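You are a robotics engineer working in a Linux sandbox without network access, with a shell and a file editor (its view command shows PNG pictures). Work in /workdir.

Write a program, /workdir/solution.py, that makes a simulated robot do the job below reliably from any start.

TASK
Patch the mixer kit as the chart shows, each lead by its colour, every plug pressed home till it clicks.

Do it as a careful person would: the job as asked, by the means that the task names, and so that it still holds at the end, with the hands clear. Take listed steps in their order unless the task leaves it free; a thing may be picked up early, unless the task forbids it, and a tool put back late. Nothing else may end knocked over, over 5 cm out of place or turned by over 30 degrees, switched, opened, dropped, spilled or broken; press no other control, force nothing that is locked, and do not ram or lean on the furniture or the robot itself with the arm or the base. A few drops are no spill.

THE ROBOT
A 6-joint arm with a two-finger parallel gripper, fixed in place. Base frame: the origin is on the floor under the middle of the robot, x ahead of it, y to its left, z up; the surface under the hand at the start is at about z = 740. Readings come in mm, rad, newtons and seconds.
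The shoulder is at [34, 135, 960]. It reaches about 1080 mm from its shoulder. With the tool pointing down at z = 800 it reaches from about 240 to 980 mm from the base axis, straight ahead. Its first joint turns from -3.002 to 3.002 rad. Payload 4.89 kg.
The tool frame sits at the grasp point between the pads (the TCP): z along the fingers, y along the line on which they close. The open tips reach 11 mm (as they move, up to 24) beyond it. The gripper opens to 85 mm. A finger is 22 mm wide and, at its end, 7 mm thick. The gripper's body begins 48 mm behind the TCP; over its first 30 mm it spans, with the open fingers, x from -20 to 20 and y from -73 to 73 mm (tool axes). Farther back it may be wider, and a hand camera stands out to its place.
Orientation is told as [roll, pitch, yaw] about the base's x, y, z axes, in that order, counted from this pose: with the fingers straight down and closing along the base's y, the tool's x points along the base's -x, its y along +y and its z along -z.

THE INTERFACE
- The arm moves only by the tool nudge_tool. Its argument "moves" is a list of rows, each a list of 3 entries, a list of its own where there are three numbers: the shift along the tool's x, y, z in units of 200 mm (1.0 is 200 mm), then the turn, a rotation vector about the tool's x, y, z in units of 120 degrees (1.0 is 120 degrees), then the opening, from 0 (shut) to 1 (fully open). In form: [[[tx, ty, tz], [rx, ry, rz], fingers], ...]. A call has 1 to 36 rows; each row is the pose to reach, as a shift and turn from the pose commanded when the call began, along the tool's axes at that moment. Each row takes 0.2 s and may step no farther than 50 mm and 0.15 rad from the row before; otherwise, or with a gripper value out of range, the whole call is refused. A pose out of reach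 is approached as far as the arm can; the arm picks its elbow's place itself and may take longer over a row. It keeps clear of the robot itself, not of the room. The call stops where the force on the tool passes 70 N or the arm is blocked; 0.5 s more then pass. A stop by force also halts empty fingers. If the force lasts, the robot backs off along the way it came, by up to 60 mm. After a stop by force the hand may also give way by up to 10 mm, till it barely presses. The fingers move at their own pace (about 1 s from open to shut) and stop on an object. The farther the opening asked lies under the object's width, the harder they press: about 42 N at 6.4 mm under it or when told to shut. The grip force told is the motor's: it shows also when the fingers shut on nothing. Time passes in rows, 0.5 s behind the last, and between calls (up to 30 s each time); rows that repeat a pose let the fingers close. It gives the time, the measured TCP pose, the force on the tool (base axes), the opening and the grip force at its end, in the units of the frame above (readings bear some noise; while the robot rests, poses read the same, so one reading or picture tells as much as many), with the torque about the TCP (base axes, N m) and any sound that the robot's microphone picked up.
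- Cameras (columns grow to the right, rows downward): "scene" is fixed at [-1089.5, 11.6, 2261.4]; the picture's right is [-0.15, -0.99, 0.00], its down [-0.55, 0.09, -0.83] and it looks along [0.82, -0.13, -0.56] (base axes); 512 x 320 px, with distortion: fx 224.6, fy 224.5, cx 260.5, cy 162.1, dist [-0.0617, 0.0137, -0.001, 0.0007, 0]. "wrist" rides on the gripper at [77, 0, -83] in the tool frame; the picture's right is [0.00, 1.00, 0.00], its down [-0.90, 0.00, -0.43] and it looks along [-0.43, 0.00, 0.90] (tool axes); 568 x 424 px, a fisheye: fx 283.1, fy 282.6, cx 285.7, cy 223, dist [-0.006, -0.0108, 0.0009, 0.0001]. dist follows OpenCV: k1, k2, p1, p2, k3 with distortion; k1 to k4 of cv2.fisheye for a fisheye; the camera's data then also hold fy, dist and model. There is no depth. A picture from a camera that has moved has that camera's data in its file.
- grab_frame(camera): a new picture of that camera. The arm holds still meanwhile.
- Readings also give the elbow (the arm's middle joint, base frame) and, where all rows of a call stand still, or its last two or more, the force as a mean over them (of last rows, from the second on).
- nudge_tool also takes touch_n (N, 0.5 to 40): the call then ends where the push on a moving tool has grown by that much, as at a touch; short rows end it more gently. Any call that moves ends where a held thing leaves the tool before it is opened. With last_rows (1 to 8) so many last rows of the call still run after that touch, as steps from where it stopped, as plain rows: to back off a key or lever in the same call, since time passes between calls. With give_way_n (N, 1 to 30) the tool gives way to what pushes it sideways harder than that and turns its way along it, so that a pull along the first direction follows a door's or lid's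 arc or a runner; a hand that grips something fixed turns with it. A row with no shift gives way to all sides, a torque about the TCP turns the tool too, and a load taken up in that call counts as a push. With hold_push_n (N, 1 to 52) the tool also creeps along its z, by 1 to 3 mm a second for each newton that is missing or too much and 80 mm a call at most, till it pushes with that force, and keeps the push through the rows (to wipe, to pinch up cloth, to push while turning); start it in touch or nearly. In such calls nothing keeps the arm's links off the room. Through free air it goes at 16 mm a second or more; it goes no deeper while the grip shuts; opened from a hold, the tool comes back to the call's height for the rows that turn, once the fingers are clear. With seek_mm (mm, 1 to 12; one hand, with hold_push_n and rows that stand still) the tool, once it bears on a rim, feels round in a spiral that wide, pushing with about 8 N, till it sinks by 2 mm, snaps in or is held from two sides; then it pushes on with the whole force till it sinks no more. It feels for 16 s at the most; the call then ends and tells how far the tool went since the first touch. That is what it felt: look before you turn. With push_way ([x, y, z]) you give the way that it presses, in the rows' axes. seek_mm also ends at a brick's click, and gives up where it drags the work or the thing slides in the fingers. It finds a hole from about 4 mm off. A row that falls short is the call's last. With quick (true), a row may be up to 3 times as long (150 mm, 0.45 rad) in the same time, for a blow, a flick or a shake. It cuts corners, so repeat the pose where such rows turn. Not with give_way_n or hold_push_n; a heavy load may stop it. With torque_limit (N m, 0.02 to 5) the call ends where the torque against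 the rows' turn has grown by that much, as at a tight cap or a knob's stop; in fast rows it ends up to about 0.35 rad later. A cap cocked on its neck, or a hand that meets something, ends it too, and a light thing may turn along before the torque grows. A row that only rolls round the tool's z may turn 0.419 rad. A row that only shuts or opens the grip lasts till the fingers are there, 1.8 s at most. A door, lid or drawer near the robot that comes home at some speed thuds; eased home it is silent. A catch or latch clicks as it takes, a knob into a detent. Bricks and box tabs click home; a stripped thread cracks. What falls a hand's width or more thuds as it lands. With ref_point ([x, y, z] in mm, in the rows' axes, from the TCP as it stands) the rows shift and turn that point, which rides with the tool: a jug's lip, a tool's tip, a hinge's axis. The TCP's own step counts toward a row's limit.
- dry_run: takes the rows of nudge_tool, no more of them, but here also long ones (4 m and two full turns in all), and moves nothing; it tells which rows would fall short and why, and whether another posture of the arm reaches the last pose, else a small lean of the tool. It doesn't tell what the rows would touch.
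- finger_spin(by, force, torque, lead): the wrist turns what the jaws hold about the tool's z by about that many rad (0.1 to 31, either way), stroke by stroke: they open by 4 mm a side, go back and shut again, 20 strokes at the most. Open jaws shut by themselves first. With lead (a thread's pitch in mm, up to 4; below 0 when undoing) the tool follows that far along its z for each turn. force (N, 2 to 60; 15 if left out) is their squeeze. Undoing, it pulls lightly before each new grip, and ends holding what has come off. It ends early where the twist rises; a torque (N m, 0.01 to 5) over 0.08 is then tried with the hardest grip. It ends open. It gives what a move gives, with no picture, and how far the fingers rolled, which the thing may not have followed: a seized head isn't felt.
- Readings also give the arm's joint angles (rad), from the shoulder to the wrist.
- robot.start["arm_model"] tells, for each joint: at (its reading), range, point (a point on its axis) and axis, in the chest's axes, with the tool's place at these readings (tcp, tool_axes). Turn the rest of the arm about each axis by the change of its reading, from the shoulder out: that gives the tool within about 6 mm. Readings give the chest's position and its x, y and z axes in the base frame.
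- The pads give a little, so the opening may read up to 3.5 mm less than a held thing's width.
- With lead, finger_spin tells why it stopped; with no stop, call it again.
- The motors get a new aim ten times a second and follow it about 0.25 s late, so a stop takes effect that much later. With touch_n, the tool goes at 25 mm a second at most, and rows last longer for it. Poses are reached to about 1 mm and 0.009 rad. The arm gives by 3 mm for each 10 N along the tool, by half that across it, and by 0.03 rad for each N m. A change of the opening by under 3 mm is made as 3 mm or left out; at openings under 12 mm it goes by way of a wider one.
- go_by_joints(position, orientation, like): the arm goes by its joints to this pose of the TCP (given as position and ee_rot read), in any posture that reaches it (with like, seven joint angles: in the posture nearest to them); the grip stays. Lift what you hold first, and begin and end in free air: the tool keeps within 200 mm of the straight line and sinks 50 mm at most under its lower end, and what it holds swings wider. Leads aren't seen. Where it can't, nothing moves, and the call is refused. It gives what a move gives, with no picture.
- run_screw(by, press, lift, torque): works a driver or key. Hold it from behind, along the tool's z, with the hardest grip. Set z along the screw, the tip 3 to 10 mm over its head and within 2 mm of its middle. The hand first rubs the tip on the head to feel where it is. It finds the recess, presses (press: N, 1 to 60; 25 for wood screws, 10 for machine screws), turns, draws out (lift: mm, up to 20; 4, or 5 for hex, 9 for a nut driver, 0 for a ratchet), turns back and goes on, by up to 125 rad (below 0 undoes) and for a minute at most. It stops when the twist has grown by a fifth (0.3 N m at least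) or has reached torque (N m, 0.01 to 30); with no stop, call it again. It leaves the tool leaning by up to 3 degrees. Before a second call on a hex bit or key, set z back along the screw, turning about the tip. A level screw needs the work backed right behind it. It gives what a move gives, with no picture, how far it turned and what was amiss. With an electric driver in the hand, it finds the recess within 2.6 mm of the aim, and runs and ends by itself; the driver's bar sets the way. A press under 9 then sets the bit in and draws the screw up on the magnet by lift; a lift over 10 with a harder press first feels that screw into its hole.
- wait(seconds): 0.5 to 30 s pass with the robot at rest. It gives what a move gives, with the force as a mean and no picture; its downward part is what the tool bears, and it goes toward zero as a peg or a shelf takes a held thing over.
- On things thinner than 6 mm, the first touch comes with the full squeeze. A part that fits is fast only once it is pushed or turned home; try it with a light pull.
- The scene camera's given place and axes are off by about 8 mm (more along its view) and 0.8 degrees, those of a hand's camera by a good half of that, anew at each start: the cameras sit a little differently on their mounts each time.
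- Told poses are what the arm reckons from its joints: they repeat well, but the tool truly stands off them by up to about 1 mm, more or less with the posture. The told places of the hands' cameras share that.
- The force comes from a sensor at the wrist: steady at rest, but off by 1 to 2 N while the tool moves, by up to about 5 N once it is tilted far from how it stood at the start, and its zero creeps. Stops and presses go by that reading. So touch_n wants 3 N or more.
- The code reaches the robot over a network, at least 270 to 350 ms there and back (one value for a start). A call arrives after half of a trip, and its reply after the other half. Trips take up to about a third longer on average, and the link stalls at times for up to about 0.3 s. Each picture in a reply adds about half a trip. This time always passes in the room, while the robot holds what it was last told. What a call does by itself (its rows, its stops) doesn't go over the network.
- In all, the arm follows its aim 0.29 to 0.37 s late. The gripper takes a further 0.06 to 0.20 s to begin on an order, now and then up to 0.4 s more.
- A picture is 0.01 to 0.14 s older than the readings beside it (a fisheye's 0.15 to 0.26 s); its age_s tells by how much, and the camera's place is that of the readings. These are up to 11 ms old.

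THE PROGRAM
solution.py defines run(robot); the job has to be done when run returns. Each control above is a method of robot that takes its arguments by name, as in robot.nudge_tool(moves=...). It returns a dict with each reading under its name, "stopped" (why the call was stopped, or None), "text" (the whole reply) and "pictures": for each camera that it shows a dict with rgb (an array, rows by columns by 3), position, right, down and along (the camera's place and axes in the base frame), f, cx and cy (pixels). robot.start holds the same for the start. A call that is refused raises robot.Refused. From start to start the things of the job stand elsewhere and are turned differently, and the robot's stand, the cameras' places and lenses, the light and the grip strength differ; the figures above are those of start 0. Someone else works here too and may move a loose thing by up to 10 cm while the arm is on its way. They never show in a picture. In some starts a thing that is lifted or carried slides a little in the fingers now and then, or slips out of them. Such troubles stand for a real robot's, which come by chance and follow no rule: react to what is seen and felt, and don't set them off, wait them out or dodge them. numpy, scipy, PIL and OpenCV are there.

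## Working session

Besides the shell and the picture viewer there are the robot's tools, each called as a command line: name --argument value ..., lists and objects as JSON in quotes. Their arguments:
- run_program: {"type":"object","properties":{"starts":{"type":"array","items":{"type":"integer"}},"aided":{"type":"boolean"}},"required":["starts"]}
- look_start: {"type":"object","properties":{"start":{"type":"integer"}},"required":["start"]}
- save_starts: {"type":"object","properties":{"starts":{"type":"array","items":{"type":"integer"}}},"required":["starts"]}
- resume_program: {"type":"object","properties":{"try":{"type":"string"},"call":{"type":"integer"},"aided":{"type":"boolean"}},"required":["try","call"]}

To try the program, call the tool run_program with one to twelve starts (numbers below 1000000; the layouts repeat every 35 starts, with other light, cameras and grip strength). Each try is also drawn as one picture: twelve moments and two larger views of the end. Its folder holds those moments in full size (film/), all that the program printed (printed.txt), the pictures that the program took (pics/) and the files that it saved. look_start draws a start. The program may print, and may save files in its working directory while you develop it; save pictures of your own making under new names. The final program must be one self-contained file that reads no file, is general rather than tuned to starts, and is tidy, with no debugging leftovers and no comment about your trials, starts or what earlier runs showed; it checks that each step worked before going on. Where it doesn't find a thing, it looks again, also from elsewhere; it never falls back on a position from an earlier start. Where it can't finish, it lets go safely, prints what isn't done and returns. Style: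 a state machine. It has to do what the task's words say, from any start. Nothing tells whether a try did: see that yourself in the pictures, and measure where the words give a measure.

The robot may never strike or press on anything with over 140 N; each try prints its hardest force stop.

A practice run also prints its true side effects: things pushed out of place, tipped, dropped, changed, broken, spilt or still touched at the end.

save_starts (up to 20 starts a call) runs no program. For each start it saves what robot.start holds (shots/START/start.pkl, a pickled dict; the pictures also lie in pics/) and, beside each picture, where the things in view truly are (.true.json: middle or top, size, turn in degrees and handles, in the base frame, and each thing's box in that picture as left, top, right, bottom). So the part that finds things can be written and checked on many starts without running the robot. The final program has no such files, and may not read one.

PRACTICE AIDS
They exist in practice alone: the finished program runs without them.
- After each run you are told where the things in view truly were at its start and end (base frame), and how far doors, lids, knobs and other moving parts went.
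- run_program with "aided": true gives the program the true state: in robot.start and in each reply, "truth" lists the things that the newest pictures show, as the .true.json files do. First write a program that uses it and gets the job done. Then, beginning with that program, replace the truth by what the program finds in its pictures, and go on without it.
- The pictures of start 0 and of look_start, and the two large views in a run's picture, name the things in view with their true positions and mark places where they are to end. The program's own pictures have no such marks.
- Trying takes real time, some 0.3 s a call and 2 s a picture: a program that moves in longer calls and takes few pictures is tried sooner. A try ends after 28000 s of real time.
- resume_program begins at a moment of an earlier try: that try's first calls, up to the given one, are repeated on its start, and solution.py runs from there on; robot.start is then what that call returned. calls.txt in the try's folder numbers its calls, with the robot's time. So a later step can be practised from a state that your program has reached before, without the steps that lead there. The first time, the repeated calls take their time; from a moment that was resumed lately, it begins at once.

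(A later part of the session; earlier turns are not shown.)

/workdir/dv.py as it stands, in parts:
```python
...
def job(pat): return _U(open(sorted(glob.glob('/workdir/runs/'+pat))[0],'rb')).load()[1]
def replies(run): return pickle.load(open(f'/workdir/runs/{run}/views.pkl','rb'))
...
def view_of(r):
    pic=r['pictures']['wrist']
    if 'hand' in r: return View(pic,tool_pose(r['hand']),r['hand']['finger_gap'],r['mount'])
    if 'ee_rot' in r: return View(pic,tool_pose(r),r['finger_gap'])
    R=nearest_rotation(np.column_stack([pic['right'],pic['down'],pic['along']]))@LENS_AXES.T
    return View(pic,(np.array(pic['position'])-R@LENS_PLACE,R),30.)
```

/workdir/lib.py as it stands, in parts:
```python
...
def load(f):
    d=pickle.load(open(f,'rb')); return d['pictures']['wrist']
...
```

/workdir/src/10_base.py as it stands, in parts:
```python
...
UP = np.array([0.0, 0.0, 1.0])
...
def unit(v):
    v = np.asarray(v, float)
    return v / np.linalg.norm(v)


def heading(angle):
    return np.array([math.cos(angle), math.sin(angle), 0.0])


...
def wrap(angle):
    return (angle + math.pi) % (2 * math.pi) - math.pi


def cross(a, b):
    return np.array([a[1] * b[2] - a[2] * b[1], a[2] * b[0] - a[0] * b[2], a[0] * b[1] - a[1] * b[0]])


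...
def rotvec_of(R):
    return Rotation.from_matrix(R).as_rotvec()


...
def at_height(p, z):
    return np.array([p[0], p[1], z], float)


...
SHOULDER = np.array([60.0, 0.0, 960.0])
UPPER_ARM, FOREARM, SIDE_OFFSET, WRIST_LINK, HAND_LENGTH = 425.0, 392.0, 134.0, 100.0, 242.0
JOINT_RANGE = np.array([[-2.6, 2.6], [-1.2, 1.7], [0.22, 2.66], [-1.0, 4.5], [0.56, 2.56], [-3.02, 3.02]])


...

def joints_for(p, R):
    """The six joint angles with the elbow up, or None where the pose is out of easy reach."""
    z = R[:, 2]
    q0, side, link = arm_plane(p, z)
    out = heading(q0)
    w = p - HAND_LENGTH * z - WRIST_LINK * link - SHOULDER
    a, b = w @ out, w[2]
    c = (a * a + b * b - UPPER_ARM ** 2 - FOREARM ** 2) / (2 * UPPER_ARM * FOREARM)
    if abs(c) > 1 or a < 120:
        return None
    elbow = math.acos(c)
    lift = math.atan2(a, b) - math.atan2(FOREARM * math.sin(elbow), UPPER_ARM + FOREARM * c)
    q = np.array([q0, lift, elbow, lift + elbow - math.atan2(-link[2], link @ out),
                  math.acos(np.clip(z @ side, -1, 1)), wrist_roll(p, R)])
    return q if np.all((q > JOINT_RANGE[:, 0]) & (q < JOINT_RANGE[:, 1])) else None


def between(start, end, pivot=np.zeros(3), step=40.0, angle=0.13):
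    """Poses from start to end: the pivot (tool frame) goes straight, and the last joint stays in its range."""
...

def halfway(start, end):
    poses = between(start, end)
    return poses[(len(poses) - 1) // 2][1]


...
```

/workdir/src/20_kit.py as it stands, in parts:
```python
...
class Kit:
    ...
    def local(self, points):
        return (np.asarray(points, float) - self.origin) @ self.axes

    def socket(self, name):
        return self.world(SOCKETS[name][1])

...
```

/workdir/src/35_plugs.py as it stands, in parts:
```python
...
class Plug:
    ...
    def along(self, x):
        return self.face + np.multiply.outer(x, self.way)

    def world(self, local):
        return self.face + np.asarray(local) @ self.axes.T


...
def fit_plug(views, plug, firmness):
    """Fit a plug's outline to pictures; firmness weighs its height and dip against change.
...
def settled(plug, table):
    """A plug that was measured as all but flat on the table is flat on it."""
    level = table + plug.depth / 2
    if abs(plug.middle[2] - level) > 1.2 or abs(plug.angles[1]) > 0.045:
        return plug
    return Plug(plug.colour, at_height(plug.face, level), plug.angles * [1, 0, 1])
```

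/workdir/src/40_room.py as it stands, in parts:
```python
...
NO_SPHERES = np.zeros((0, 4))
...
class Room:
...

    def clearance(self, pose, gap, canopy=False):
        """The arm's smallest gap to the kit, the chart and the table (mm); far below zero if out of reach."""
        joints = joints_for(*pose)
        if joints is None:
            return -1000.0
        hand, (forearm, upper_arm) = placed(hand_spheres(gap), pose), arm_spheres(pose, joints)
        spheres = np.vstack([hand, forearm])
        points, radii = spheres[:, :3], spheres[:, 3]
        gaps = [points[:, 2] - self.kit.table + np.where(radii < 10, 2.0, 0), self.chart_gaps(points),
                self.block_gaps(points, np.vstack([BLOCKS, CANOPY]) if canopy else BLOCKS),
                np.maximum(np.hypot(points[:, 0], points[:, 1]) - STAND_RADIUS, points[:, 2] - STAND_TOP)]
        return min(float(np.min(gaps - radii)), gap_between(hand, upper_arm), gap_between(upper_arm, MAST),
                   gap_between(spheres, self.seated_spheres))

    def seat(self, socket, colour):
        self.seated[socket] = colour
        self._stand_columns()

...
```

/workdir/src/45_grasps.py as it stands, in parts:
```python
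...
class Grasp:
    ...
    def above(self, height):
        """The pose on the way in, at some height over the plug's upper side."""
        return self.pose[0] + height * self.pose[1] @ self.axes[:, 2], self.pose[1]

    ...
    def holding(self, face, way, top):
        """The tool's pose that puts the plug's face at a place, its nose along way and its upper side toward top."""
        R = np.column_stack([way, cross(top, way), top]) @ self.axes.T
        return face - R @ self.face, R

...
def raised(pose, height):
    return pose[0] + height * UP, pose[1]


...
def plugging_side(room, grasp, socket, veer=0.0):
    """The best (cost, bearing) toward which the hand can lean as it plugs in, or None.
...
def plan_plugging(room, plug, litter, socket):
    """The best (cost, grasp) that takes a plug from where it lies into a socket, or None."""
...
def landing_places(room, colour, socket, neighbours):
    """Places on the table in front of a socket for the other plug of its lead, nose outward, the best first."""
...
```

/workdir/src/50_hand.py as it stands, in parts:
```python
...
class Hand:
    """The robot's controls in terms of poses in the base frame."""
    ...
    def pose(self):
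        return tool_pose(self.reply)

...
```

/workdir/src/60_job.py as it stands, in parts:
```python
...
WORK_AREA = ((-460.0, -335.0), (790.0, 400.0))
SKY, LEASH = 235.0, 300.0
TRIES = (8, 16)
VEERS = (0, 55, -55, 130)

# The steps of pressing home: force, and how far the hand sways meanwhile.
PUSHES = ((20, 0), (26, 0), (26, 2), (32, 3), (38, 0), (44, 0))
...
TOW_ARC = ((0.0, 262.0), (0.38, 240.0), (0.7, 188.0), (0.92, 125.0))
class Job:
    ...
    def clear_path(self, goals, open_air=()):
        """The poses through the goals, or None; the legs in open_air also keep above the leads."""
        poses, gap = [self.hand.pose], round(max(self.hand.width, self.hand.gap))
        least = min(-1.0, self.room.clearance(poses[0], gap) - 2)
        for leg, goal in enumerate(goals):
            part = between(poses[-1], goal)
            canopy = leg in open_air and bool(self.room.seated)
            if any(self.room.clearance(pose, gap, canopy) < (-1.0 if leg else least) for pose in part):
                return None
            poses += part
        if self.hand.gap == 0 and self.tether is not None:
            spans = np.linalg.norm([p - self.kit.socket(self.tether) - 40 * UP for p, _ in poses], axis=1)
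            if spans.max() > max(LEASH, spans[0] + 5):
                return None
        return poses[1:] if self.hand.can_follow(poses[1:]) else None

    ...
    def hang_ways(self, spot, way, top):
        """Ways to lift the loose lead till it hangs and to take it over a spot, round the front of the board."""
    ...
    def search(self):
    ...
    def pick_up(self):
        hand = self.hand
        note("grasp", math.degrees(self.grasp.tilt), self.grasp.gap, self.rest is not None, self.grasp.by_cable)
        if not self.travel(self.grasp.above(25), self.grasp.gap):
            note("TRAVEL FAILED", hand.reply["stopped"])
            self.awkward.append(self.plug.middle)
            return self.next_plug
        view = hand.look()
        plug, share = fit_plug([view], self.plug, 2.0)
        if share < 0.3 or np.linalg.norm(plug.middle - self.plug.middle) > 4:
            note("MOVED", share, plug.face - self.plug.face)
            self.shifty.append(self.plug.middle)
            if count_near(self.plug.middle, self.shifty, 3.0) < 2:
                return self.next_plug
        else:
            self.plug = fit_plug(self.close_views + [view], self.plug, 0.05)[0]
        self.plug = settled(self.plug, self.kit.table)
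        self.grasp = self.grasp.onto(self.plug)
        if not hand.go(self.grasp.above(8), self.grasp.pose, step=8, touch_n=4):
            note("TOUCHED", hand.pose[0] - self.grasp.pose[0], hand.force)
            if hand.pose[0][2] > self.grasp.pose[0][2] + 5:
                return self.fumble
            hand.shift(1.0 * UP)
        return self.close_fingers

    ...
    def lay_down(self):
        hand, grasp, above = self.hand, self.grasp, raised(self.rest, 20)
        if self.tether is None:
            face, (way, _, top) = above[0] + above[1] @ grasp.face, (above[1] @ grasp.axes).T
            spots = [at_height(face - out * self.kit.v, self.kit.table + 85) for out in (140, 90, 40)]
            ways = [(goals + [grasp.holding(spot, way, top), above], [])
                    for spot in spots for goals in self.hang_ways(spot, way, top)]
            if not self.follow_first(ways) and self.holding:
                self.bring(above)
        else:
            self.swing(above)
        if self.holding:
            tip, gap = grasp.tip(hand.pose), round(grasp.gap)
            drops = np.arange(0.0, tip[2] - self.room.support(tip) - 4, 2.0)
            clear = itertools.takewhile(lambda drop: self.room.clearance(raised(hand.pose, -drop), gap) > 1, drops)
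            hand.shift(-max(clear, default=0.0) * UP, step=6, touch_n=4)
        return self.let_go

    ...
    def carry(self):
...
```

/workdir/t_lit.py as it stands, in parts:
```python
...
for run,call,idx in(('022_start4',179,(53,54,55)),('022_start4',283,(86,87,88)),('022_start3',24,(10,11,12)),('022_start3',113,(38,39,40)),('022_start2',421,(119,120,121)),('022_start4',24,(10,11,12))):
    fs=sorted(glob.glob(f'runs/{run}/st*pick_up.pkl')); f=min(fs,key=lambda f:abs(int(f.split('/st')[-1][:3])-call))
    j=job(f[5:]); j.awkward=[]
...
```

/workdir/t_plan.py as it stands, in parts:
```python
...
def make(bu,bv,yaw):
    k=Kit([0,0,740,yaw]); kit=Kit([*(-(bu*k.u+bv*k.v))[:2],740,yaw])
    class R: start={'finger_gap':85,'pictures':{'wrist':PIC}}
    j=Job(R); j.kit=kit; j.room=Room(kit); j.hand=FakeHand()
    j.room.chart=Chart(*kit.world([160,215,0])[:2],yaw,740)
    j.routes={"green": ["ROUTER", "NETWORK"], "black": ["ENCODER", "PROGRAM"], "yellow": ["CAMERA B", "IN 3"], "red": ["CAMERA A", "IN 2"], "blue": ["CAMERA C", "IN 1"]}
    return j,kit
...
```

View /workdir/v/a.png

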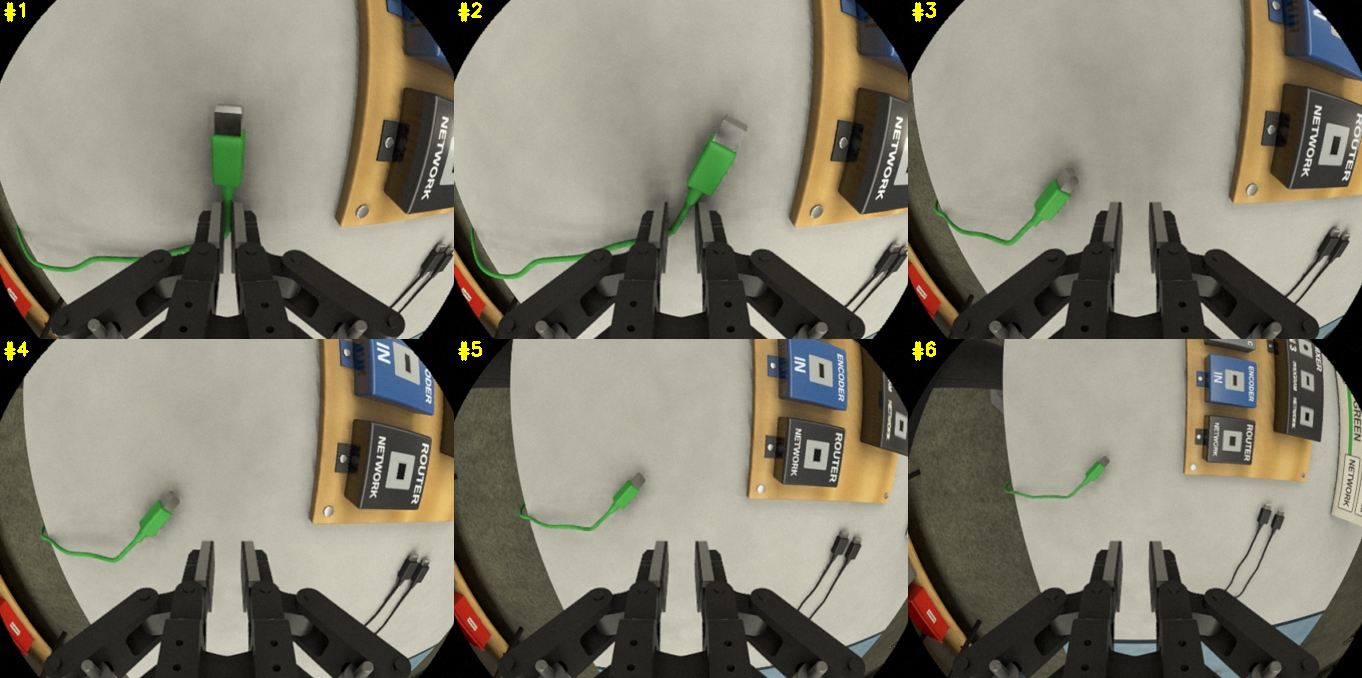

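```bash
cd /workdir && cat > dev_tail.py <<'EOF'


RESUME = None
SNAP = False
KEEP = ("next_plug", "carry", "aim", "lay_down", "pick_up", "measure")
HOOKS = {}
EOF
cat > t_dbg.py <<'EOF'
from dv import *
j=job('028_start13/st164*carry.pkl')
Hand.can_follow=lambda s,p:True; Hand.can_reach=lambda s,p:True
k=j.kit
print(joints_for(*j.hand.pose), j.room.clearance(j.hand.pose,14))
place=landing_places(j.room,j.colour,j.socket,j.neighbours)[0]
for goals in j.hang_ways(place.face,-UP,heading(k.pose[3]+2.9)):
    poses=[j.hand.pose]; out=[]
    for g in goals:
        part=between(poses[-1],g); poses+=part
        out.append(' '.join(f'{min(99,j.room.clearance(p,14)):.0f}' for p in part).replace('-1000','X'))
    print(' | '.join(out))
EOF
python t_dbg.py; cat t_plan.py
```

```text
None -1000.0
X X | X X X X X 99 X X X X X X X X X X X X X X X X X X X X X X | X X X X X X 99 99 99 | 99 99 99 99 99 80 56 34
X X | X X X X X 99 99 99 99 99 99 X X X X X X X X X X X X X X X X X | X X X X 99 99 99 99 | 99 99 99 80 56 34
X X | X X X X X 99 99 99 99 99 99 99 99 99 99 99 99 99 99 99 99 X X X X X X X | X 99 99 99 99 99 99 | 91 71 52 34
X X | X X X X X 99 99 X X X X X X X X X X X X X X X X X X X X X | X X X X X 99 99 99 99 | 99 99 99 99 86 59 34
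X X | X X X X X 99 99 99 99 99 99 99 X X X X X X X X X X X X X X X X | X X X 99 99 99 99 99 | 99 99 99 80 56 34
X X | X X X X X 99 99 99 99 99 99 99 99 99 99 99 99 99 99 99 99 99 99 99 99 X X X | 99 99 99 99 99 99 99 | 83 58 34
X X | X X 99 99 99 99 99 99 99 99 99 99 99 99 99 99 99 99 99 | 99 99 99 99 99 99 98 61 24 | 21 18 16 15 14 14 14 15 16 18 20 22 25 27 31 34
X X | X X 99 99 99 99 99 99 99 99 99 99 99 99 99 99 99 99 99 | 99 99 99 99 91 54 16 -20 | -21 -20 -19 -17 -15 -13 -9 -6 -2 2 7 11 17 22 28 34
X X | X X 99 99 99 99 99 99 99 99 99 99 99 99 99 99 99 99 99 | 99 90 57 24 -4 -20 -11 | -18 -24 -28 -31 -33 -32 -30 -27 -22 -16 -10 -2 6 15 24 34
X X | X X 99 99 99 99 99 99 99 99 99 99 99 99 99 99 99 99 99 | 99 99 99 99 99 99 99 66 29 | 24 21 18 16 15 14 14 15 16 18 20 22 24 27 31 34
X X | X X 99 99 99 99 99 99 99 99 99 99 99 99 99 99 99 99 99 | 99 99 99 99 96 58 20 -18 | -19 -19 -19 -18 -16 -13 -10 -7 -3 2 6 11 16 22 28 34
X X | X X 99 99 99 99 99 99 99 99 99 99 99 99 99 99 99 99 99 | 99 93 60 27 -3 -21 -11 | -19 -25 -29 -33 -34 -34 -32 -28 -23 -17 -10 -2 6 15 24 34
from dv import *
import time, multiprocessing as mp
# offline check of the planning on a lattice of kit poses
class FakeHand:
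    def __init__(s): s.gap=0; s.width=15; s.mount=np.zeros(6)
    def follow(s,poses,*a,**k): s.pose=poses[-1]; s.n=len(poses); return True
    def can_follow(s,p): return True
    def can_reach(s,p): return True
    def look(s): return True
LOG=[]
def note(*a,**k): LOG.append(a)
import dv; dv.note=note
PIC=survey(0)[1]['o2']['pictures']['wrist']
def make(bu,bv,yaw):
    k=Kit([0,0,740,yaw]); kit=Kit([*(-(bu*k.u+bv*k.v))[:2],740,yaw])
    class R: start={'finger_gap':85,'pictures':{'wrist':PIC}}
    j=Job(R); j.kit=kit; j.room=Room(kit); j.hand=FakeHand()
    j.room.chart=Chart(*kit.world([160,215,0])[:2],yaw,740)
    j.routes={"green": ["ROUTER", "NETWORK"], "black": ["ENCODER", "PROGRAM"], "yellow": ["CAMERA B", "IN 3"], "red": ["CAMERA A", "IN 2"], "blue": ["CAMERA C", "IN 1"]}
    return j,kit
def one(a):
    j,kit=make(*a); out=[]
    for c in j.routes:
        j.colour=c; j.socket=j.routes[c][0]
        right=c in('green','black')
        p=Plug(c,kit.world([450 if right else -110,0,7]),[kit.pose[3]+(2.6 if right else 0.2),0,0])
        plan=plan_plugging(j.room,p,NO_SPHERES,j.socket)
        if plan is None: g=Grasp(p,math.radians(50)); out.append('!')
        else: g=plan[1]
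        j.grasp=g; j.hand.pose=g.pose; j.hand.gap=0
        j.side=plugging_side(j.room,g,j.socket)[1]; j.mouth=kit.socket(j.socket)
        LOG.clear(); t=time.time(); j.tow(g.over(j.mouth,j.side,28)); t=time.time()-t
        l=LOG[0]
        j.room.seat(j.socket,c); first=j.socket; j.socket=j.routes[c][1]
        if l[0]!='tow': out.append(f'{c}:NOTOW'); j.room.seat(j.socket,c); continue
        d=l[1]-kit.local(kit.socket(first)); b=bearing(d); res=''
        for D,dip,dyaw in ((135,0.35,0),(160,0.2,-0.3),(160,0.0,0.3),(200,0,0),(280,0,0)):
            p=Plug(c,at_height(kit.socket(first)+D*heading(kit.pose[3]+b),740+7+5*dip),[kit.pose[3]+b+dyaw,dip,0]); plan=plan_plugging(j.room,p,NO_SPHERES,j.socket)
            if plan is None: res+='-'; continue
            g=plan[1]; j.grasp=g; j.hand.pose=viewing_pose(p.middle,360,j.front,0.1); LOG.clear(); j.hand.gap=30
            if not j.travel(g.above(25),g.gap): res+='t'; continue
            j.hand.pose=g.pose; j.hand.gap=0
            side=plugging_side(j.room,g,j.socket)[1]; LOG.clear(); j.swing(g.over(kit.socket(j.socket),side,28))
            res+='.' if not LOG else 'b' if len(LOG)==1 else 'X'
            j.plug=p
            res+='' if plan_laying(j.room,[g],[],j.socket,first) else 'L'
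        out.append(f'{c[:3]}:{math.degrees(b):.0f}/{l[2]:.0f} {t:.0f}s {res}')
        j.room.seat(j.socket,c)
    return f'{a[:2]} '+' | '.join(out)
if __name__=='__main__':
    A=[(u,v,-math.pi/4) for u,v in ((57,-645),(57,-595),(40,-520),(105,-545),(105,-595),(155,-695),(155,-545),(205,-595),(205,-645),(255,-645),(255,-545),(155,-480))]+[(103,-545,-math.pi/2),(200,-480,-math.pi/2)]
    for r in mp.Pool(4).imap(one,A): print(r)
```

```bash
cd /workdir && python - <<'EOF'
import re
s=open('src/10_base.py').read()
s=s.replace('''JOINT_RANGE = np.array([[-2.6, 2.6], [-1.2, 1.7], [0.22, 2.66], [-1.0, 4.5], [0.56, 2.56], [-3.02, 3.02]])
''','''
# The range of each joint for working poses, and how far it may go beyond that in passing.
JOINT_RANGE = np.array([[-2.6, 2.6], [-1.2, 1.7], [0.28, 2.66], [-1.0, 4.5], [0.56, 2.56], [-3.01, 3.01]])
JOINT_SLACK = np.array([0.05, 0.05, 0.16, 0.05, 0.03, 0.025])
''')
s=s.replace('''def joints_for(p, R):
    """The six joint angles with the elbow up, or None where the pose is out of easy reach."""''','''def joints_for(p, R, passing=False):
    """The six joint angles with the elbow up, or None where the pose is out of easy reach."""''')
s=s.replace('''    return q if np.all((q > JOINT_RANGE[:, 0]) & (q < JOINT_RANGE[:, 1])) else None
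''','''    slack = JOINT_SLACK * passing
    return q if np.all((q > JOINT_RANGE[:, 0] - slack) & (q < JOINT_RANGE[:, 1] + slack)) else None


def pose_of(joints):
    base, lift, elbow, pitch, swivel, roll = joints
    out, side = heading(base), heading(base + math.pi / 2)
    upper, fore, link = [math.sin(a) * out + math.cos(a) * UP for a in (lift, lift + elbow, lift + elbow - pitch + math.pi / 2)]
    z = math.cos(swivel) * side + math.sin(swivel) * cross(side, link)
    x = -math.cos(roll) * link - math.sin(roll) * cross(z, link)
    p = SHOULDER + SIDE_OFFSET * side + UPPER_ARM * upper + FOREARM * fore + WRIST_LINK * link + HAND_LENGTH * z
    return p, np.column_stack([x, cross(z, x), z])
''')
s=s.replace('''def halfway(start, end):''','''def by_joints(start, end):
    """Poses from start to end with the joints turning evenly, which keeps in reach where a straight line would not."""
    first, last = joints_for(*start, passing=True), joints_for(*end, passing=True)
    if first is None or last is None:
        return between(start, end)
    corners = [pose_of(joints) for joints in np.linspace(first, last, 60)]
    steps = [max(np.linalg.norm(b[0] - a[0]) / 40, np.linalg.norm(rotvec_of(a[1].T @ b[1])) / 0.13)
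             for a, b in zip(corners, corners[1:])]
    gone = np.cumsum([0.0] + steps)
    shares = np.interp(np.linspace(0, gone[-1], math.ceil(gone[-1]) + 1)[1:], gone, np.linspace(0, 1, 60))
    return [pose_of(first + share * (last - first)) for share in shares]


def halfway(start, end):''')
open('src/10_base.py','w').write(s)

s=open('src/40_room.py').read()
s=s.replace('''    def clearance(self, pose, gap, canopy=False):''','''    def clearance(self, pose, gap, canopy=False, passing=False):''').replace('''        joints = joints_for(*pose)
        if joints is None:
            return -1000.0''','''        joints = joints_for(*pose, passing)
        if joints is None:
            return -1000.0''')
open('src/40_room.py','w').write(s)

s=open('src/60_job.py').read()
old=s[s.index('        least = min(-1.0, self.room.clearance(poses[0], gap) - 2)'):s.index('        if self.hand.gap == 0 and self.tether is not None:')]
new='''        least = min(-1.0, self.room.clearance(poses[0], gap, passing=True) - 2)
        for leg, goal in enumerate(goals):
            canopy = leg in open_air and bool(self.room.seated)
            parts = (join(poses[-1], goal) for join in (between, by_joints))
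            part = next((part for part in parts if all(
                self.room.clearance(pose, gap, canopy, passing=True) >= (-1.0 if leg else least) for pose in part)), None)
            if part is None:
                return None
            poses += part
'''
s=s.replace(old,new)
s=s.replace('''            spots = [at_height(face - out * self.kit.v, self.kit.table + 85) for out in (140, 90, 40)]
''','''            out = max(0.0, self.kit.local(face)[1] - FRONT_LIMIT)
            spots = [at_height(face - out * self.kit.v - back * way, self.kit.table + 85) for back in (140 - out / 2, 50, 0)]
''')
s=s.replace('''SKY, LEASH = 235.0, 300.0
''','''SKY, LEASH = 235.0, 300.0

# A loose lead is let down no farther in front than this (v), or its swinging end may go over the table's edge.
FRONT_LIMIT = -190.0
''')
open('src/60_job.py','w').write(s)
EOF
cat > t_fk.py <<'EOF'
from dv import *
rng=np.random.default_rng(0); e=0
for i in range(300):
    q=rng.uniform([-1,-.3,.4,0,.7,-3],[1,1,2.2,3,2.4,3]); p=pose_of(q); q2=joints_for(*p)
    if q2 is not None: e=max(e,np.abs(wrap(q2-q)).max())
print(e)
EOF
python t_fk.py; cat > t_dbg.py <<'EOF'
from dv import *
import dv
j=job('028_start13/st164*carry.pkl')
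Hand.can_follow=lambda s,p:True; Hand.can_reach=lambda s,p:True
def fol(s,poses,*a,**k):
    P=np.array([p for p,_ in [s.pose]+poses]); print('follow',len(poses),np.linalg.norm(np.diff(P,axis=0),axis=1).max(), max(np.linalg.norm(rotvec_of(a[1].T@b[1])) for a,b in zip(poses,poses[1:]))); print(j.kit.local(P)[::4].round().T); return True
Hand.follow=fol; dv.note=lambda *a,**k: print(a)
print(joints_for(*j.hand.pose,True))
j.carry()
EOF
python t_dbg.py
```

```text
4.440892098500626e-15
None
('no tow',)
('no way',)
('hover', 179.99999999999994, 14.4, array([-1.4, -0.4,  0.5]), None)
```

```bash
cd /workdir && cat > t_dbg.py <<'EOF'
from dv import *
import dv
j=job('028_start13/st164*carry.pkl')
print(j.hand.reply['joint angles'], j.hand.pose[0], j.grasp.pose[0], np.degrees(rotvec_of(j.hand.pose[1]@j.grasp.pose[1].T)))
dv.JOINT_SLACK=np.ones(6)
print(joints_for(*j.hand.pose,True), joints_for(*j.grasp.pose,True), joints_for(*raised(j.grasp.pose,50),True))
EOF
python t_dbg.py; awk '$1>=159 && $1<=164' runs/028_start13/replies.txt | cut -c1-250
```

```text
[1.152, 1.422, 0.0, 0.524, 1.894, 2.67, -1.513] [492.7 770.2 764.8] [492.85 769.77 764.61] [ 0.05 -0.14 -0.19]
[ 1.15  1.42  0.52  1.9   2.67 -1.51] [ 1.15  1.42  0.53  1.91  2.67 -1.52] [ 1.15  1.34  0.56  1.86  2.67 -1.52]
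161 nudge_tool 15 [  2.5 -39.5 169.6] {} | [494.1, 768.6, 789.0] [-1.1, -0.3, 0.0] 29.5 None None []
163 nudge_tool 5 [-21.3  -0.6  12. ] {'touch_n': 4} | [492.7, 770.2, 764.7] [-1.6, -0.3, 0.2] 29.5 None None []
164 nudge_tool 1 [0. 0. 0.] {} | [492.7, 770.2, 764.8] [-1.4, -0.4, 0.5] 14.4 None None []
```

```bash
cd /workdir && grep -E "measured|gripped" runs/028_start13/log.txt | sed -n 9,16p | cut -c1-200; cat src/35_plugs.py
```

```text
301s #38 c159 measured 0.97 2 20.63 -0.06 ang [335.5  -1.7  -0.1] z 747.7 | err [-0.1  0.4  0.7] true yaw -25.0 tilt 90
311s #39 c164 gripped 14.40 38.20 ang [334.7  -7.9  -0.1] z 750.1 | err [-0.2 -0.3  3.1] true yaw -25.0 tilt 90
341s #42 c191 measured 1.00 2 20.40 -0.01 ang [335.3  -0.1  -0. ] z 747.8 | err [-0.5  0.1  0.8] true yaw -25.0 tilt 90
351s #43 c196 gripped 14.40 37.60 ang [335.3  -4.5  -0. ] z 749.1 | err [-0.6 -0.1  2. ] true yaw -25.0 tilt 90
381s #46 c223 measured 0.96 2 20.77 -0.01 ang [335.6   0.5  -0. ] z 749.1 | err [-0.7 -0.1  2.1] true yaw -24.0 tilt 90
391s #47 c228 gripped 14.40 37.60 ang [335.4  -4.9  -0.1] z 750.3 | err [-0.5 -0.5  3.3] true yaw -24.0 tilt 90
420s #50 c255 measured 0.98 2 21.01 -0.02 ang [335.9  -2.   -0. ] z 747.3 | err [-0.9  0.6  0.3] true yaw -24.0 tilt 90
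430s #51 c260 gripped 14.40 37.70 ang [335.6  -0.   -0. ] z 747.6 | err [-0.8  0.5  0.6] true yaw -24.0 tilt 90

# ---------------------------------------------------------------- plugs

# Plug frame: origin in the middle of the body's front face, x toward the nose, y along the body's width.
BODY_LENGTH, BOOT_LENGTH, CABLE = 28.0, 12.0, 4.2
SHAPES = {
    "bnc": {"width": 14.0, "height": 14.0, "nose": 10.0, "colour_ends": -12.0},
    "hdmi": {"width": 20.0, "height": 12.0, "nose": 9.0, "colour_ends": 0.0},
    "rj45": {"width": 15.0, "height": 13.0, "nose": 13.0, "colour_ends": 0.0},
}


def ring(x, radius):
    a = np.arange(16) * math.pi / 8
    return np.column_stack([np.full(16, x), radius * np.cos(a), radius * np.sin(a)])


def coloured_parts(kind):
    """Corner points of the plug's coloured convex parts: its body and its boot."""
    shape = SHAPES[kind]
    if kind == "bnc":
        body = np.vstack([ring(x, shape["width"] / 2) for x in (shape["colour_ends"], -BODY_LENGTH)])
    else:
        half = np.array([BODY_LENGTH, shape["width"], shape["height"]]) / 2
        signs = np.array([[x, y, z] for x in (-1, 1) for y in (-1, 1) for z in (-1, 1)])
        body = np.vstack([signs * (half - 1.0 + np.eye(3)[k]) for k in range(3)]) - [half[0], 0, 0]
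    return body, np.vstack([ring(-BODY_LENGTH, 4.4), ring(-BODY_LENGTH - BOOT_LENGTH, 2.4)])


class Plug:
    def __init__(self, colour, face, angles):
        """angles: bearing of the nose, its dip under the level, and the roll about the plug's length."""
        self.colour, self.kind = colour, LEADS[colour]
        self.shape = SHAPES[self.kind]
        self.face, self.angles = np.array(face, float), np.array(angles, float)
        self.axes = turn(UP * angles[0]) @ turn([0, angles[1], 0]) @ turn([angles[2], 0, 0])
        self.way = self.axes[:, 0]
        self.middle = self.along(-BODY_LENGTH / 2)
        self.on_edge = abs(math.sin(angles[2])) > math.sqrt(0.5)
        self.cant = wrap(4 * angles[2]) / 4
        self.breadth, self.depth = [self.shape[key] for key in ("width", "height")[::-1 if self.on_edge else 1]]

    def along(self, x):
        return self.face + np.multiply.outer(x, self.way)

    def world(self, local):
        return self.face + np.asarray(local) @ self.axes.T


def plug_stencils(kind):
    """Weights that score a plan of a colour (1 mm a pixel) for a plug, at each of 36 bearings."""
    shape = SHAPES[kind]
    half, front = shape["width"] / 2, shape["colour_ends"]
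    p = grid(np.zeros(2), np.array([1.0, 0.0]), np.array([0.0, 1.0]), 32, 32, 1.0)
    stencils = []
    for angle in np.arange(36) * math.pi / 18:
        x = p @ heading(angle)[:2] + (front - BODY_LENGTH) / 2
        y = np.abs(p @ heading(angle + math.pi / 2)[:2])
        rear = -BODY_LENGTH - x
        zones = [(0.7, (x < front - 1) & (rear < -1) & (y < half - 1)),
                 (0.3, (rear > 0) & (rear < 16) & (y < 3.5 - 0.14 * rear)),
                 (-0.35, (x > front + 2.5) & (x < front + 11) & (y < half)),
                 (-0.35, (x < front) & (rear < 0) & (y > half + 2) & (y < half + 5)),
                 (-0.3, (rear > 3.5) & (rear < 14) & (y > 6) & (y < half + 4))]
        stencils.append(sum(weight * zone / zone.sum() for weight, zone in zones).astype(np.float32))
    return stencils


STENCILS = {kind: plug_stencils(kind) for kind in SHAPES}


def spot_plugs(view, colour, kit, centre, reach, level=0.0, hidden=None):
    """Plugs of a colour that lie within reach of a centre, roughly, as (score, plug), the clearest first."""
    shape = SHAPES[LEADS[colour]]
    points = grid(at_height(centre, kit.table + level + shape["height"] / 2), kit.u, kit.v, reach, reach, 1.0)
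    image = likeness(view, colour)
    if hidden is not None:
        image = np.where(hidden, np.float32(0), image)
    seen = view.shows(points)
    plan = view.sample(points, image) * seen
    depth = cv2.distanceTransform((plan > 0.5).astype(np.uint8), cv2.DIST_L2, 5)
    cores = (depth > 4.6) & (depth == ndimage.maximum_filter(depth, 7)) & (ndimage.maximum_filter(depth, 21) < 19)
    padded = np.pad(plan, 42)
    found = []
    for row, col in np.argwhere(cores):
        window = padded[row:row + 85, col:col + 85]
        scores = np.array([cv2.matchTemplate(window, stencil, cv2.TM_CCORR) for stencil in STENCILS[LEADS[colour]]])
        k, down, right = np.unravel_index(scores.argmax(), scores.shape)
        yaw = kit.pose[3] + k * math.pi / 18
        middle = points[row, col] + (right - 10) * kit.u + (down - 10) * kit.v
        plug = Plug(colour, middle + heading(yaw) * (BODY_LENGTH - shape["colour_ends"]) / 2, [yaw, 0, 0])
        if scores.max() > 0.55 and view.shows(plug.along(np.array([-42.0, 4.0]))).all():
            found.append((float(scores.max()), plug))
    return distinct(found)


def distinct(found):
    kept = []
    for score, plug in sorted(found, key=lambda item: -item[0]):
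        if all(np.linalg.norm(plug.along(-18.0) - other.along(-18.0)) > 12 for _, other in kept):
            kept.append((score, plug))
    return kept


def outline_marks(view, image, plug, reach):
    """Points on the plug's outline (plug frame), the outline's normals, and the pixels where the colour ends."""
    parts = coloured_parts(plug.kind)
    hulls = [view.project(plug.world(part)).astype(np.float32) for part in parts]
    points, normals = [], []
    for part, pixels, other in zip(parts, hulls, hulls[::-1]):
        order, cover = cv2.convexHull(pixels, returnPoints=False).ravel(), cv2.convexHull(other)
        lengths = np.linalg.norm(pixels[np.roll(order, -1)] - pixels[order], axis=1)
        ends = np.cumsum(lengths)
        for s in np.arange(0.5, ends[-1], max(2.0, ends[-1] / 60)):
            i = np.searchsorted(ends, s)
            a, b, t = order[i], order[(i + 1) % len(order)], 1 - (ends[i] - s) / lengths[i]
            pixel, edge = pixels[a] + t * (pixels[b] - pixels[a]), (pixels[b] - pixels[a]) / lengths[i]
            point = part[a] + t * (part[b] - part[a])
            if point[0] > 0.5 - BODY_LENGTH - BOOT_LENGTH and cv2.pointPolygonTest(cover, pixel.tolist(), True) < -1.5:
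                points.append(point)
                normals.append([edge[1], -edge[0]])
    points, normals = np.array(points), np.array(normals)
    steps = np.arange(-reach - 2, reach + 2.1, 0.5)
    start = view.project(plug.world(points))
    lines = (start[:, None] + steps[None, :, None] * normals[:, None]).astype(np.float32)
    profile = cv2.remap(image, lines[..., 0], lines[..., 1], cv2.INTER_LINEAR)
    fall = profile[:, :-8] - profile[:, 8:]
    best = np.argmax(fall * (1 - 0.3 * np.abs(steps[4:-4]) / reach), axis=1)
    near = np.take_along_axis(profile, best[:, None] + np.arange(9), axis=1)
    drop = np.maximum(near[:, :-1] - near[:, 1:], 0) + 1e-6
    offset = steps[best] + drop @ (0.25 + 0.5 * np.arange(8)) / drop.sum(axis=1)
    good = (fall[np.arange(len(best)), best] > 0.45) & view.shows(plug.world(points))
    return points[good], normals[good], (start + offset[:, None] * normals)[good], len(points)


def fit_plug(views, plug, firmness):
    """Fit a plug's outline to pictures; firmness weighs its height and dip against change.

    Returns the plug and the share of its outline that the pictures bear out."""
    images = [likeness(view, plug.colour) for view in views]
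    first = plug
    weights = np.array([0.02, 0.02, firmness, 0.5, 30 * firmness, 2.0 if plug.kind != "bnc" else 100.0])

    def moved(x):
        trial = Plug(first.colour, np.zeros(3), first.angles + x[3:])
        return Plug(first.colour, first.along(-20.0) + x[:3] + 20 * trial.way, trial.angles)

    x = np.zeros(7)
    for reach in (9, 6, 3, 2):
        marks = [outline_marks(view, image, plug, reach) for view, image in zip(views, images)]

        def misses(x):
            trial = moved(x[:6])
            gaps = [np.sum((view.project(trial.world(points)) - pixels) * normals, axis=1) + x[6]
                    for view, (points, normals, pixels, _) in zip(views, marks)]
            return np.concatenate(gaps + [weights * x[:6], [2.0 * x[6]]])

        fit = least_squares(misses, x, loss="soft_l1", f_scale=0.6, x_scale=[1, 1, 1, 0.05, 0.05, 0.1, 1], max_nfev=15)
        x, plug = fit.x, moved(fit.x[:6])
    return plug, np.sum(np.abs(fit.fun[:-7]) < 1.0) / sum(mark[3] for mark in marks)


def fit_any_roll(views, plug):
    """The best fit of a plug that may lie flat, canted or on its edge; flat is the likeliest."""
    plug, share = fit_plug(views, plug, 0.05)
    fits = [(share + 0.04, plug)]
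    for roll in () if plug.kind == "bnc" else (-0.6, 0.6, math.pi / 2):
        rolled = Plug(plug.colour, plug.face, [*plug.angles[:2], roll])
        fits.append(fit_plug(views, rolled, 0.05)[::-1])
    note("  rolls", [(round(s, 2), round(math.degrees(p.angles[2]))) for s, p in fits])
    return max(fits, key=lambda fit: fit[0])[::-1]


def level_by_parallax(plug, view, others):
    """The plug, spotted on the table in one view, moved along that line of sight to where other views show it."""
    sight = unit(view.place - plug.middle)
    shifts = np.arange(0.0, 62.0, 2.0)[:, None] * sight / sight[2]
    spine = plug.along(np.linspace(plug.shape["colour_ends"] - 3, -BODY_LENGTH, 6))
    rim = [plug.world([[x, y, 0.0] for x in (-16.0, -24.0)]) for y in (-3.0, 3.0)]
    points = shifts[:, None] + np.vstack([spine, *rim])
    scores = np.mean([other.sample(points, likeness(other, plug.colour)).mean(axis=1) for other in others], axis=0)
    return Plug(plug.colour, plug.face + shifts[np.argmax(scores - shifts[:, 2] / 200)], plug.angles)


def settled(plug, table):
    """A plug that was measured as all but flat on the table is flat on it."""
    level = table + plug.depth / 2
    if abs(plug.middle[2] - level) > 1.2 or abs(plug.angles[1]) > 0.045:
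        return plug
    return Plug(plug.colour, at_height(plug.face, level), plug.angles * [1, 0, 1])
```

```bash
cd /workdir && cat > t_meas.py <<'EOF'
import re,glob,sys,numpy as np
np.set_printoptions(precision=2,suppress=True,linewidth=160)
rows=[]
for f in sorted(sum([glob.glob(f'runs/{p}/log.txt') for p in sys.argv[1:]],[])):
    last=None
    for l in open(f):
        m=re.search(r'(measured|gripped).*ang \[(.*?)\] z ([\d.]+) \| err \[(.*?)\] true yaw (\S+) tilt (\d+)',l)
        if not m: continue
        ang=list(map(float,m[2].split())); e=list(map(float,m[4].split())); r=e+[ang[1]-(90-float(m[6]))]
        if m[1]=='measured': last=r
        elif last: rows.append(last+r); last=None
R=np.array(rows); print(len(R)); print('mean',R.mean(0)); print('std',R.std(0)); print('p90',np.percentile(abs(R),90,axis=0)); print('max',abs(R).max(0))
print(R[(abs(R[:,6])>1.6)|(abs(R[:,7])>4)|(abs(R[:,2])>1.6)|(abs(R[:,3])>4)])
EOF
python t_meas.py '025*' '027*' '028*'
```

```text
222
mean [-0.23  0.12  0.35  0.08 -0.38  0.13  0.38 -0.3 ]
std [0.52 0.52 0.76 0.98 0.51 0.52 0.7  1.47]
p90 [0.9  0.8  1.39 1.7  1.   0.8  1.1  2.18]
max [2.  2.1 2.9 3.  2.2 2.2 3.3 7.9]
[[-0.8  0.5  2.2  0.  -1.   0.5  1.5  0. ]
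 [-0.2  0.2  2.9  0.5 -0.7  0.7  1.   0. ]
 [-0.7  0.4  1.6 -0.2 -0.9  0.4  1.7 -1. ]
 [ 0.7  0.7  1.9 -0.8  0.1  0.4  2.2 -2.7]
 [-0.5  0.6  0.9  0.3 -0.5  0.1  1.8 -2.3]
 [ 0.7  0.3  2.3 -0.1  0.   0.6  2.1  0. ]
 [ 0.4  0.2  1.8 -1.2 -0.2  0.4  1.6 -0.7]
 [ 0.5  0.8  1.9 -1.1 -0.4  0.8  1.5 -0.1]
 [ 0.3  0.4  1.7 -2.1 -0.3  0.7  0.7  1.6]
 [ 0.5  0.3  2.   0.7 -0.4  0.6  1.1 -0. ]
 [-0.3 -0.5  2.1  1.3 -0.9  0.4  1.1  0. ]
 [ 0.7  0.6  2.3 -0.4 -0.   0.9  2.8 -5.7]
 [-0.2  0.7  0.9  0.4 -1.4  0.5  0.5  7.2]
 [-0.9 -0.6 -1.5 -2.9  0.4 -1.4  0.2 -6.3]
 [-0.1  0.4  0.7 -1.7 -0.2 -0.3  3.1 -7.9]
 [-0.5  0.1  0.8 -0.1 -0.6 -0.1  2.  -4.5]
 [-0.7 -0.1  2.1  0.5 -0.5 -0.5  3.3 -4.9]
 [-0.6 -0.1  1.8 -2.1 -0.9  0.   1.7 -2.4]
 [-0.1 -0.3  1.7 -0.4 -0.5 -0.1  1.6  2. ]
 [-0.5 -0.1  0.1 -1.3 -0.3  0.  -0.7 -5. ]]
```

```bash
cd /workdir && cat > t_refit.py <<'EOF'
from dv import *
import multiprocessing as mp
def one(run):
    V=replies(run); out=[]
    for f in sorted(glob.glob(f'runs/{run}/st*pick_up.pkl')):
        j=job(f[5:]); c=int(re.search(r'st(\d+)_\d+_',f)[1])
        r=next((r for r in V if r['call']>c),None)
        if r is None or np.linalg.norm(np.array(r['hand']['position'])-j.grasp.above(25)[0])>3: continue
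        v=view_of(r); T=[t for t in r['truth'] if t['name']==j.colour+' plug']
        if not T: continue
        row=[]
        for p in (j.plug, fit_plug([v],j.plug,2.0)[0], fit_plug([v],j.plug,6.0)[0], fit_plug(j.close_views+[v],j.plug,0.05)[0], fit_plug(j.close_views+[v],j.plug,3.0)[0]):
            p=settled(p,j.kit.table); m=p.along((p.shape['nose']-40)/2); t=min(T,key=lambda t:np.linalg.norm(t['centre']-m))
            e=m-t['centre']; ac=unit(cross(UP,p.way))
            row.append([e@p.way,e@ac,e@cross(p.way,ac),math.degrees(p.angles[1])-90+t['tilt']])
        out.append(row)
    return out
if __name__=='__main__':
    runs=[r[5:] for p in sys.argv[1:] for r in glob.glob('runs/'+p)]
    R=np.array(sum(mp.Pool(4).map(one,runs),[])); R=R[np.abs(R[:,3,:3]).max(1)<6]; print(len(R))
    print('mean',R.mean(0),sep='\n'); print('std',R.std(0),sep='\n'); print('max',abs(R).max(0),sep='\n')
EOF
time python t_refit.py '027*' '028*'
```

```text
117
mean
[[-0.2   0.02  0.19 -0.03]
 [-0.53  0.01  0.15 -0.09]
 [-0.57  0.01  0.17 -0.03]
 [-0.25  0.01  0.27 -0.23]
 [-0.25  0.01  0.22 -0.04]]
std
[[0.48 0.47 0.65 0.62]
 [0.9  0.46 0.66 0.59]
 [0.95 0.46 0.66 0.62]
 [0.52 0.45 0.73 1.62]
 [0.5  0.45 0.62 0.58]]
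max
[[1.45 1.11 2.07 2.93]
 [3.64 1.46 2.08 3.01]
 [3.82 1.45 2.07 2.94]
 [1.5  1.37 3.29 7.92]
 [1.57 1.32 2.07 2.6 ]]
real	0m14.008s
user	0m23.822s
sys	0m2.835s
```

```bash
cd /workdir && sed -i 's/self.plug = fit_plug(self.close_views + \[view\], self.plug, 0.05)\[0\]/self.plug = fit_plug(self.close_views + [view], self.plug, 3.0)[0]/' src/60_job.py && sed -i 's/JOINT_SLACK = np.array(\[0.05, 0.05, 0.16, 0.05, 0.03, 0.025\])/JOINT_SLACK = np.array([0.05, 0.05, 0.16, 0.05, 0.12, 0.025])/' src/10_base.py && cat > t_dbg.py <<'EOF'
from dv import *
import dv,time
Hand.can_follow=lambda s,p:True; Hand.can_reach=lambda s,p:True
def fol(s,poses,*a,**k):
    P=np.array([p for p,_ in [s.pose]+poses]); print('follow',len(poses),np.linalg.norm(np.diff(P,axis=0),axis=1).max(), max(np.linalg.norm(rotvec_of(a[1].T@b[1])) for a,b in zip(poses,poses[1:]))); print(j.kit.local(P)[::4].round().T); return True
Hand.follow=fol; dv.note=lambda *a,**k: print(a)
for p in ('028_start13/st164*carry.pkl','028_start10/st069*lay_down.pkl','028_start9/st039*lay_down.pkl'):
    j=job(p); t=time.time()
    j.carry() if 'carry' in p else j.lay_down()
    print(time.time()-t)
EOF
ls runs/028_start10 | grep st06; python t_dbg.py 2>&1 | tail -32; time python t_plan.py
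```

```text
st064_008_pick_up.pkl
st069_009_lay_down.pkl
('tow', array([ 174.25, -290.07,    7.  ]), 167.67886302252714, 60)
follow 60 39.333333333333485 0.12664184748177806
[[ -90.  -86.  -77.  -67.  -58.  -49.  -47.  -47.  -21.   30.   81.  132.  157.  122.   84.   63.]
 [ 197.  197.  196.  196.  195.  195.   81.  -71. -164. -199. -234. -269. -286. -176.  -63.    0.]
 [  24.  120.  212.  304.  396.  488.  501.  488.  472.  455.  437.  420.  333.  271.  198.  109.]]
('hover', 179.99999999999994, 14.4, array([-1.4, -0.4,  0.5]), None)
0.1444540023803711
('no swing',)
follow 14 37.31769266823369 0.12302883917007999
[[ 382.  388.  399.  404.]
 [ -78. -121. -188. -222.]
 [  30.  166.  200.  125.]]
Traceback (most recent call last):
  File "/workdir/t_dbg.py", line 9, in <module>
    j.carry() if 'carry' in p else j.lay_down()
                                   ~~~~~~~~~~^^
  File "/workdir/src/60_job.py", line 433, in lay_down
    hand.shift(-max(clear, default=0.0) * UP, step=6, touch_n=4)
    ~~~~~~~~~~^^^^^^^^^^^^^^^^^^^^^^^^^^^^^^^^^^^^^^^^^^^^^^^^^^
  File "/workdir/src/50_hand.py", line 69, in shift
    return self.go((p + by, R), **options)
           ~~~~~~~^^^^^^^^^^^^^^^^^^^^^^^^
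  File "/workdir/src/50_hand.py", line 65, in go
    return self.follow(poses[1:], gap, **options)
           ~~~~~~~~~~~^^^^^^^^^^^^^^^^^^^^^^^^^^^
  File "/workdir/t_dbg.py", line 5, in fol
    P=np.array([p for p,_ in [s.pose]+poses]); print('follow',len(poses),np.linalg.norm(np.diff(P,axis=0),axis=1).max(), max(np.linalg.norm(rotvec_of(a[1].T@b[1])) for a,b in zip(poses,poses[1:]))); print(j.kit.local(P)[::4].round().T); return True
                                                                                                                         ~~~^^^^^^^^^^^^^^^^^^^^^^^^^^^^^^^^^^^^^^^^^^^^^^^^^^^^^^^^^^^^^^^^^^^^^^^^
ValueError: max() iterable argument is empty
(57, -645) gre:-72/168 0s ..... | bla:-72/168 0s ..... | yel:-72/128 1s ..... | red:-72/128 0s ..... | blu:-72/168 0s .....
(57, -595) gre:-72/168 0s ..... | bla:-72/168 0s ..... | yel:-72/128 0s ..... | red:-72/128 0s ..... | blu:-72/168 0s .....
(40, -520) gre:-72/168 0s ..... | bla:-72/128 0s ..... | yel:-72/128 0s ..... | red:-108/160 0s ..b.. | blu:-72/128 0s .....
(105, -545) gre:-72/168 0s ..... | bla:-72/128 0s ..... | yel:-60/140 0s ..... | red:-108/132 1s ..... | blu:-72/128 0s .....
(105, -595) gre:-72/168 0s ..... | bla:-72/168 0s ..... | yel:-72/128 0s ..... | red:-72/128 0s ..... | blu:-72/128 0s .....
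(155, -695) gre:-72/168 0s ..... | bla:-72/168 0s ..... | yel:-72/168 0s ..... | red:-72/168 0s ..... | blu:-72/168 0s .....
(155, -545) gre:-72/168 0s ..... | bla:-72/128 0s ..... | yel:-108/132 0s ..... | red:-90/150 1s ..... | blu:-72/128 0s .....
(205, -595) gre:-72/168 0s ..... | bla:-72/128 0s ..... | yel:-72/128 0s ..... | red:-72/168 0s ..... | blu:-72/128 0s .....
(205, -645) gre:-72/168 0s ..... | bla:-72/128 1s ..... | yel:-72/128 1s ..... | red:-72/168 0s ..... | blu:-72/128 0s .....
(255, -645) gre:-72/168 0s ..... | bla:-72/128 0s ..... | yel:-72/168 0s ..... | red:-72/168 0s ..... | blu:-72/128 0s .....
(255, -545) gre:-72/128 0s ..... | bla:-60/140 0s ..... | yel:-90/150 1s ..... | red:-72/168 0s ..... | blue:NOTOW
(155, -480) gre:-72/128 0s ..... | bla:-72/88 0s ..... | yel:-108/132 0s b.bbb | red:-90/150 0s b.bbt | blu:-50/150 0s .b...
(103, -545) gre:-72/168 0s ..... | bla:-72/128 0s ..... | yel:-72/128 0s ..... | red:-72/168 0s ..... | blu:-72/128 0s .....
(200, -480) gre:-72/88 0s ..... | bla:-60/100 0s .b... | yel:-108/132 0s ..b.. | red:-90/150 0s ..... | blu:-120/148 0s ..-..
real	0m12.990s
user	0m25.194s
sys	0m0.105s
```

```bash
cd /workdir && cat > t_dbg.py <<'EOF'
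from t_plan import *
import json
B=set()
for s in range(35):
    for f in glob.glob(f'shots/{s}/pics/*.true.json'):
        T=json.load(open(f)); T=T if isinstance(T,list) else T.get('things',T)
        if s==0: print(f,[t['name'] for t in T])
j,kit=make(255,-545,-math.pi/4)
for c in ('green','black','yellow','red'):
    for s in j.routes[c]: j.room.seat(s,c)
j.colour='blue'; j.socket='CAMERA C'
p=Plug('blue',kit.world([-110,0,7]),[kit.pose[3]+0.2,0,0]); g=plan_plugging(j.room,p,NO_SPHERES,j.socket)[1]
j.grasp=g; j.hand.pose=g.pose; j.hand.gap=0; j.side=plugging_side(j.room,g,j.socket)[1]; j.mouth=kit.socket(j.socket)
print(math.degrees(wrap(j.side-kit.pose[3])))
for place in landing_places(j.room,'blue',j.socket,[]):
    ok=plan_plugging(j.room,place,NO_SPHERES,'IN 1') is not None
    for away in (2.1,2.8,1.6):
        out=place.angles[0]; top=heading(out-math.copysign(away,wrap(out-j.side)))
        arc=[g.holding(at_height(place.face+share*(j.mouth-place.face),kit.table+h),-UP,top) for share,h in TOW_ARC]
        print(kit.local(place.face).round(),ok,away,[round(j.room.clearance(p,20)) for p in arc])
EOF
python t_dbg.py; grep -h " kit " runs/02*/log.txt | sed 's/.*base//' | sort -u | tr '\n' ' '
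```

```text
shots/0/pics/000_wrist.true.json ['red lead', 'red plug', 'red plug', 'yellow lead', 'yellow plug', 'yellow plug', 'blue lead', 'blue plug', 'blue plug', 'black lead', 'black plug', 'black plug', 'green lead', 'green plug', 'green plug']
shots/0/pics/000_scene.true.json ['red lead', 'red plug', 'red plug', 'yellow lead', 'yellow plug', 'yellow plug', 'blue lead', 'blue plug', 'blue plug', 'black lead', 'black plug', 'black plug', 'green lead', 'green plug', 'green plug']
-90.0
[ 254. -290.    7.] True 2.1 [-51, 25, 139, 86]
[ 254. -290.    7.] True 2.8 [-31, 94, 137, 82]
[ 254. -290.    7.] True 1.6 [-1000, -26, 91, 82]
[ 160. -290.    7.] True 2.1 [-11, 73, 146, 78]
[ 160. -290.    7.] True 2.8 [3, 117, 145, 74]
[ 160. -290.    7.] True 1.6 [-2, 27, 126, 78]
[ 320. -277.    7.] True 2.1 [-1000, -3, 120, 86]
[ 320. -277.    7.] True 2.8 [-32, 80, 129, 80]
[ 320. -277.    7.] True 1.6 [-1000, -57, 74, 85]
[  66. -290.    7.] True 2.1 [-40, 15, 140, 83]
[  66. -290.    7.] True 2.8 [-29, 93, 134, 78]
[  66. -290.    7.] True 1.6 [-1000, -34, 86, 87]
[ 372. -253.    7.] True 2.1 [-1000, -14, 108, 84]
[ 372. -253.    7.] True 2.8 [-10, 75, 123, 78]
[ 372. -253.    7.] True 1.6 [-1000, -60, 67, 82]
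[   0. -277.    7.] True 2.1 [-45, -12, 119, 81]
[   0. -277.    7.] True 2.8 [-23, 80, 128, 76]
[   0. -277.    7.] True 1.6 [-1000, -63, 66, 83]
 [   3.9 -594.3   -0.1]  [  56.8 -644.8    0.7]  [  59.8 -645.4   -0.3]  [  60.3 -596.4   -1.1]  [ 102.8 -545.4   -0.5]  [ 102.9 -544.6   -0.5]  [ 103.2 -694.7   -0.4]  [ 104.4 -594.6   -0.2]  [ 105.  -594.8   -0.7]  [ 105.  -695.    -0.7]  [ 107.7 -695.5   -0.6]  [ 108.9 -644.8   -0.1]  [ 153.7 -694.9   -0.1]  [ 153.8 -594.     0.8]  [ 159.1 -695.     0.2]  [ 159.8 -644.6   -0.2]  [ 202.1 -595.    -1. ]  [ 205.3 -594.7   -0.9]  [ 205.3 -645.3   -0. ] 
```

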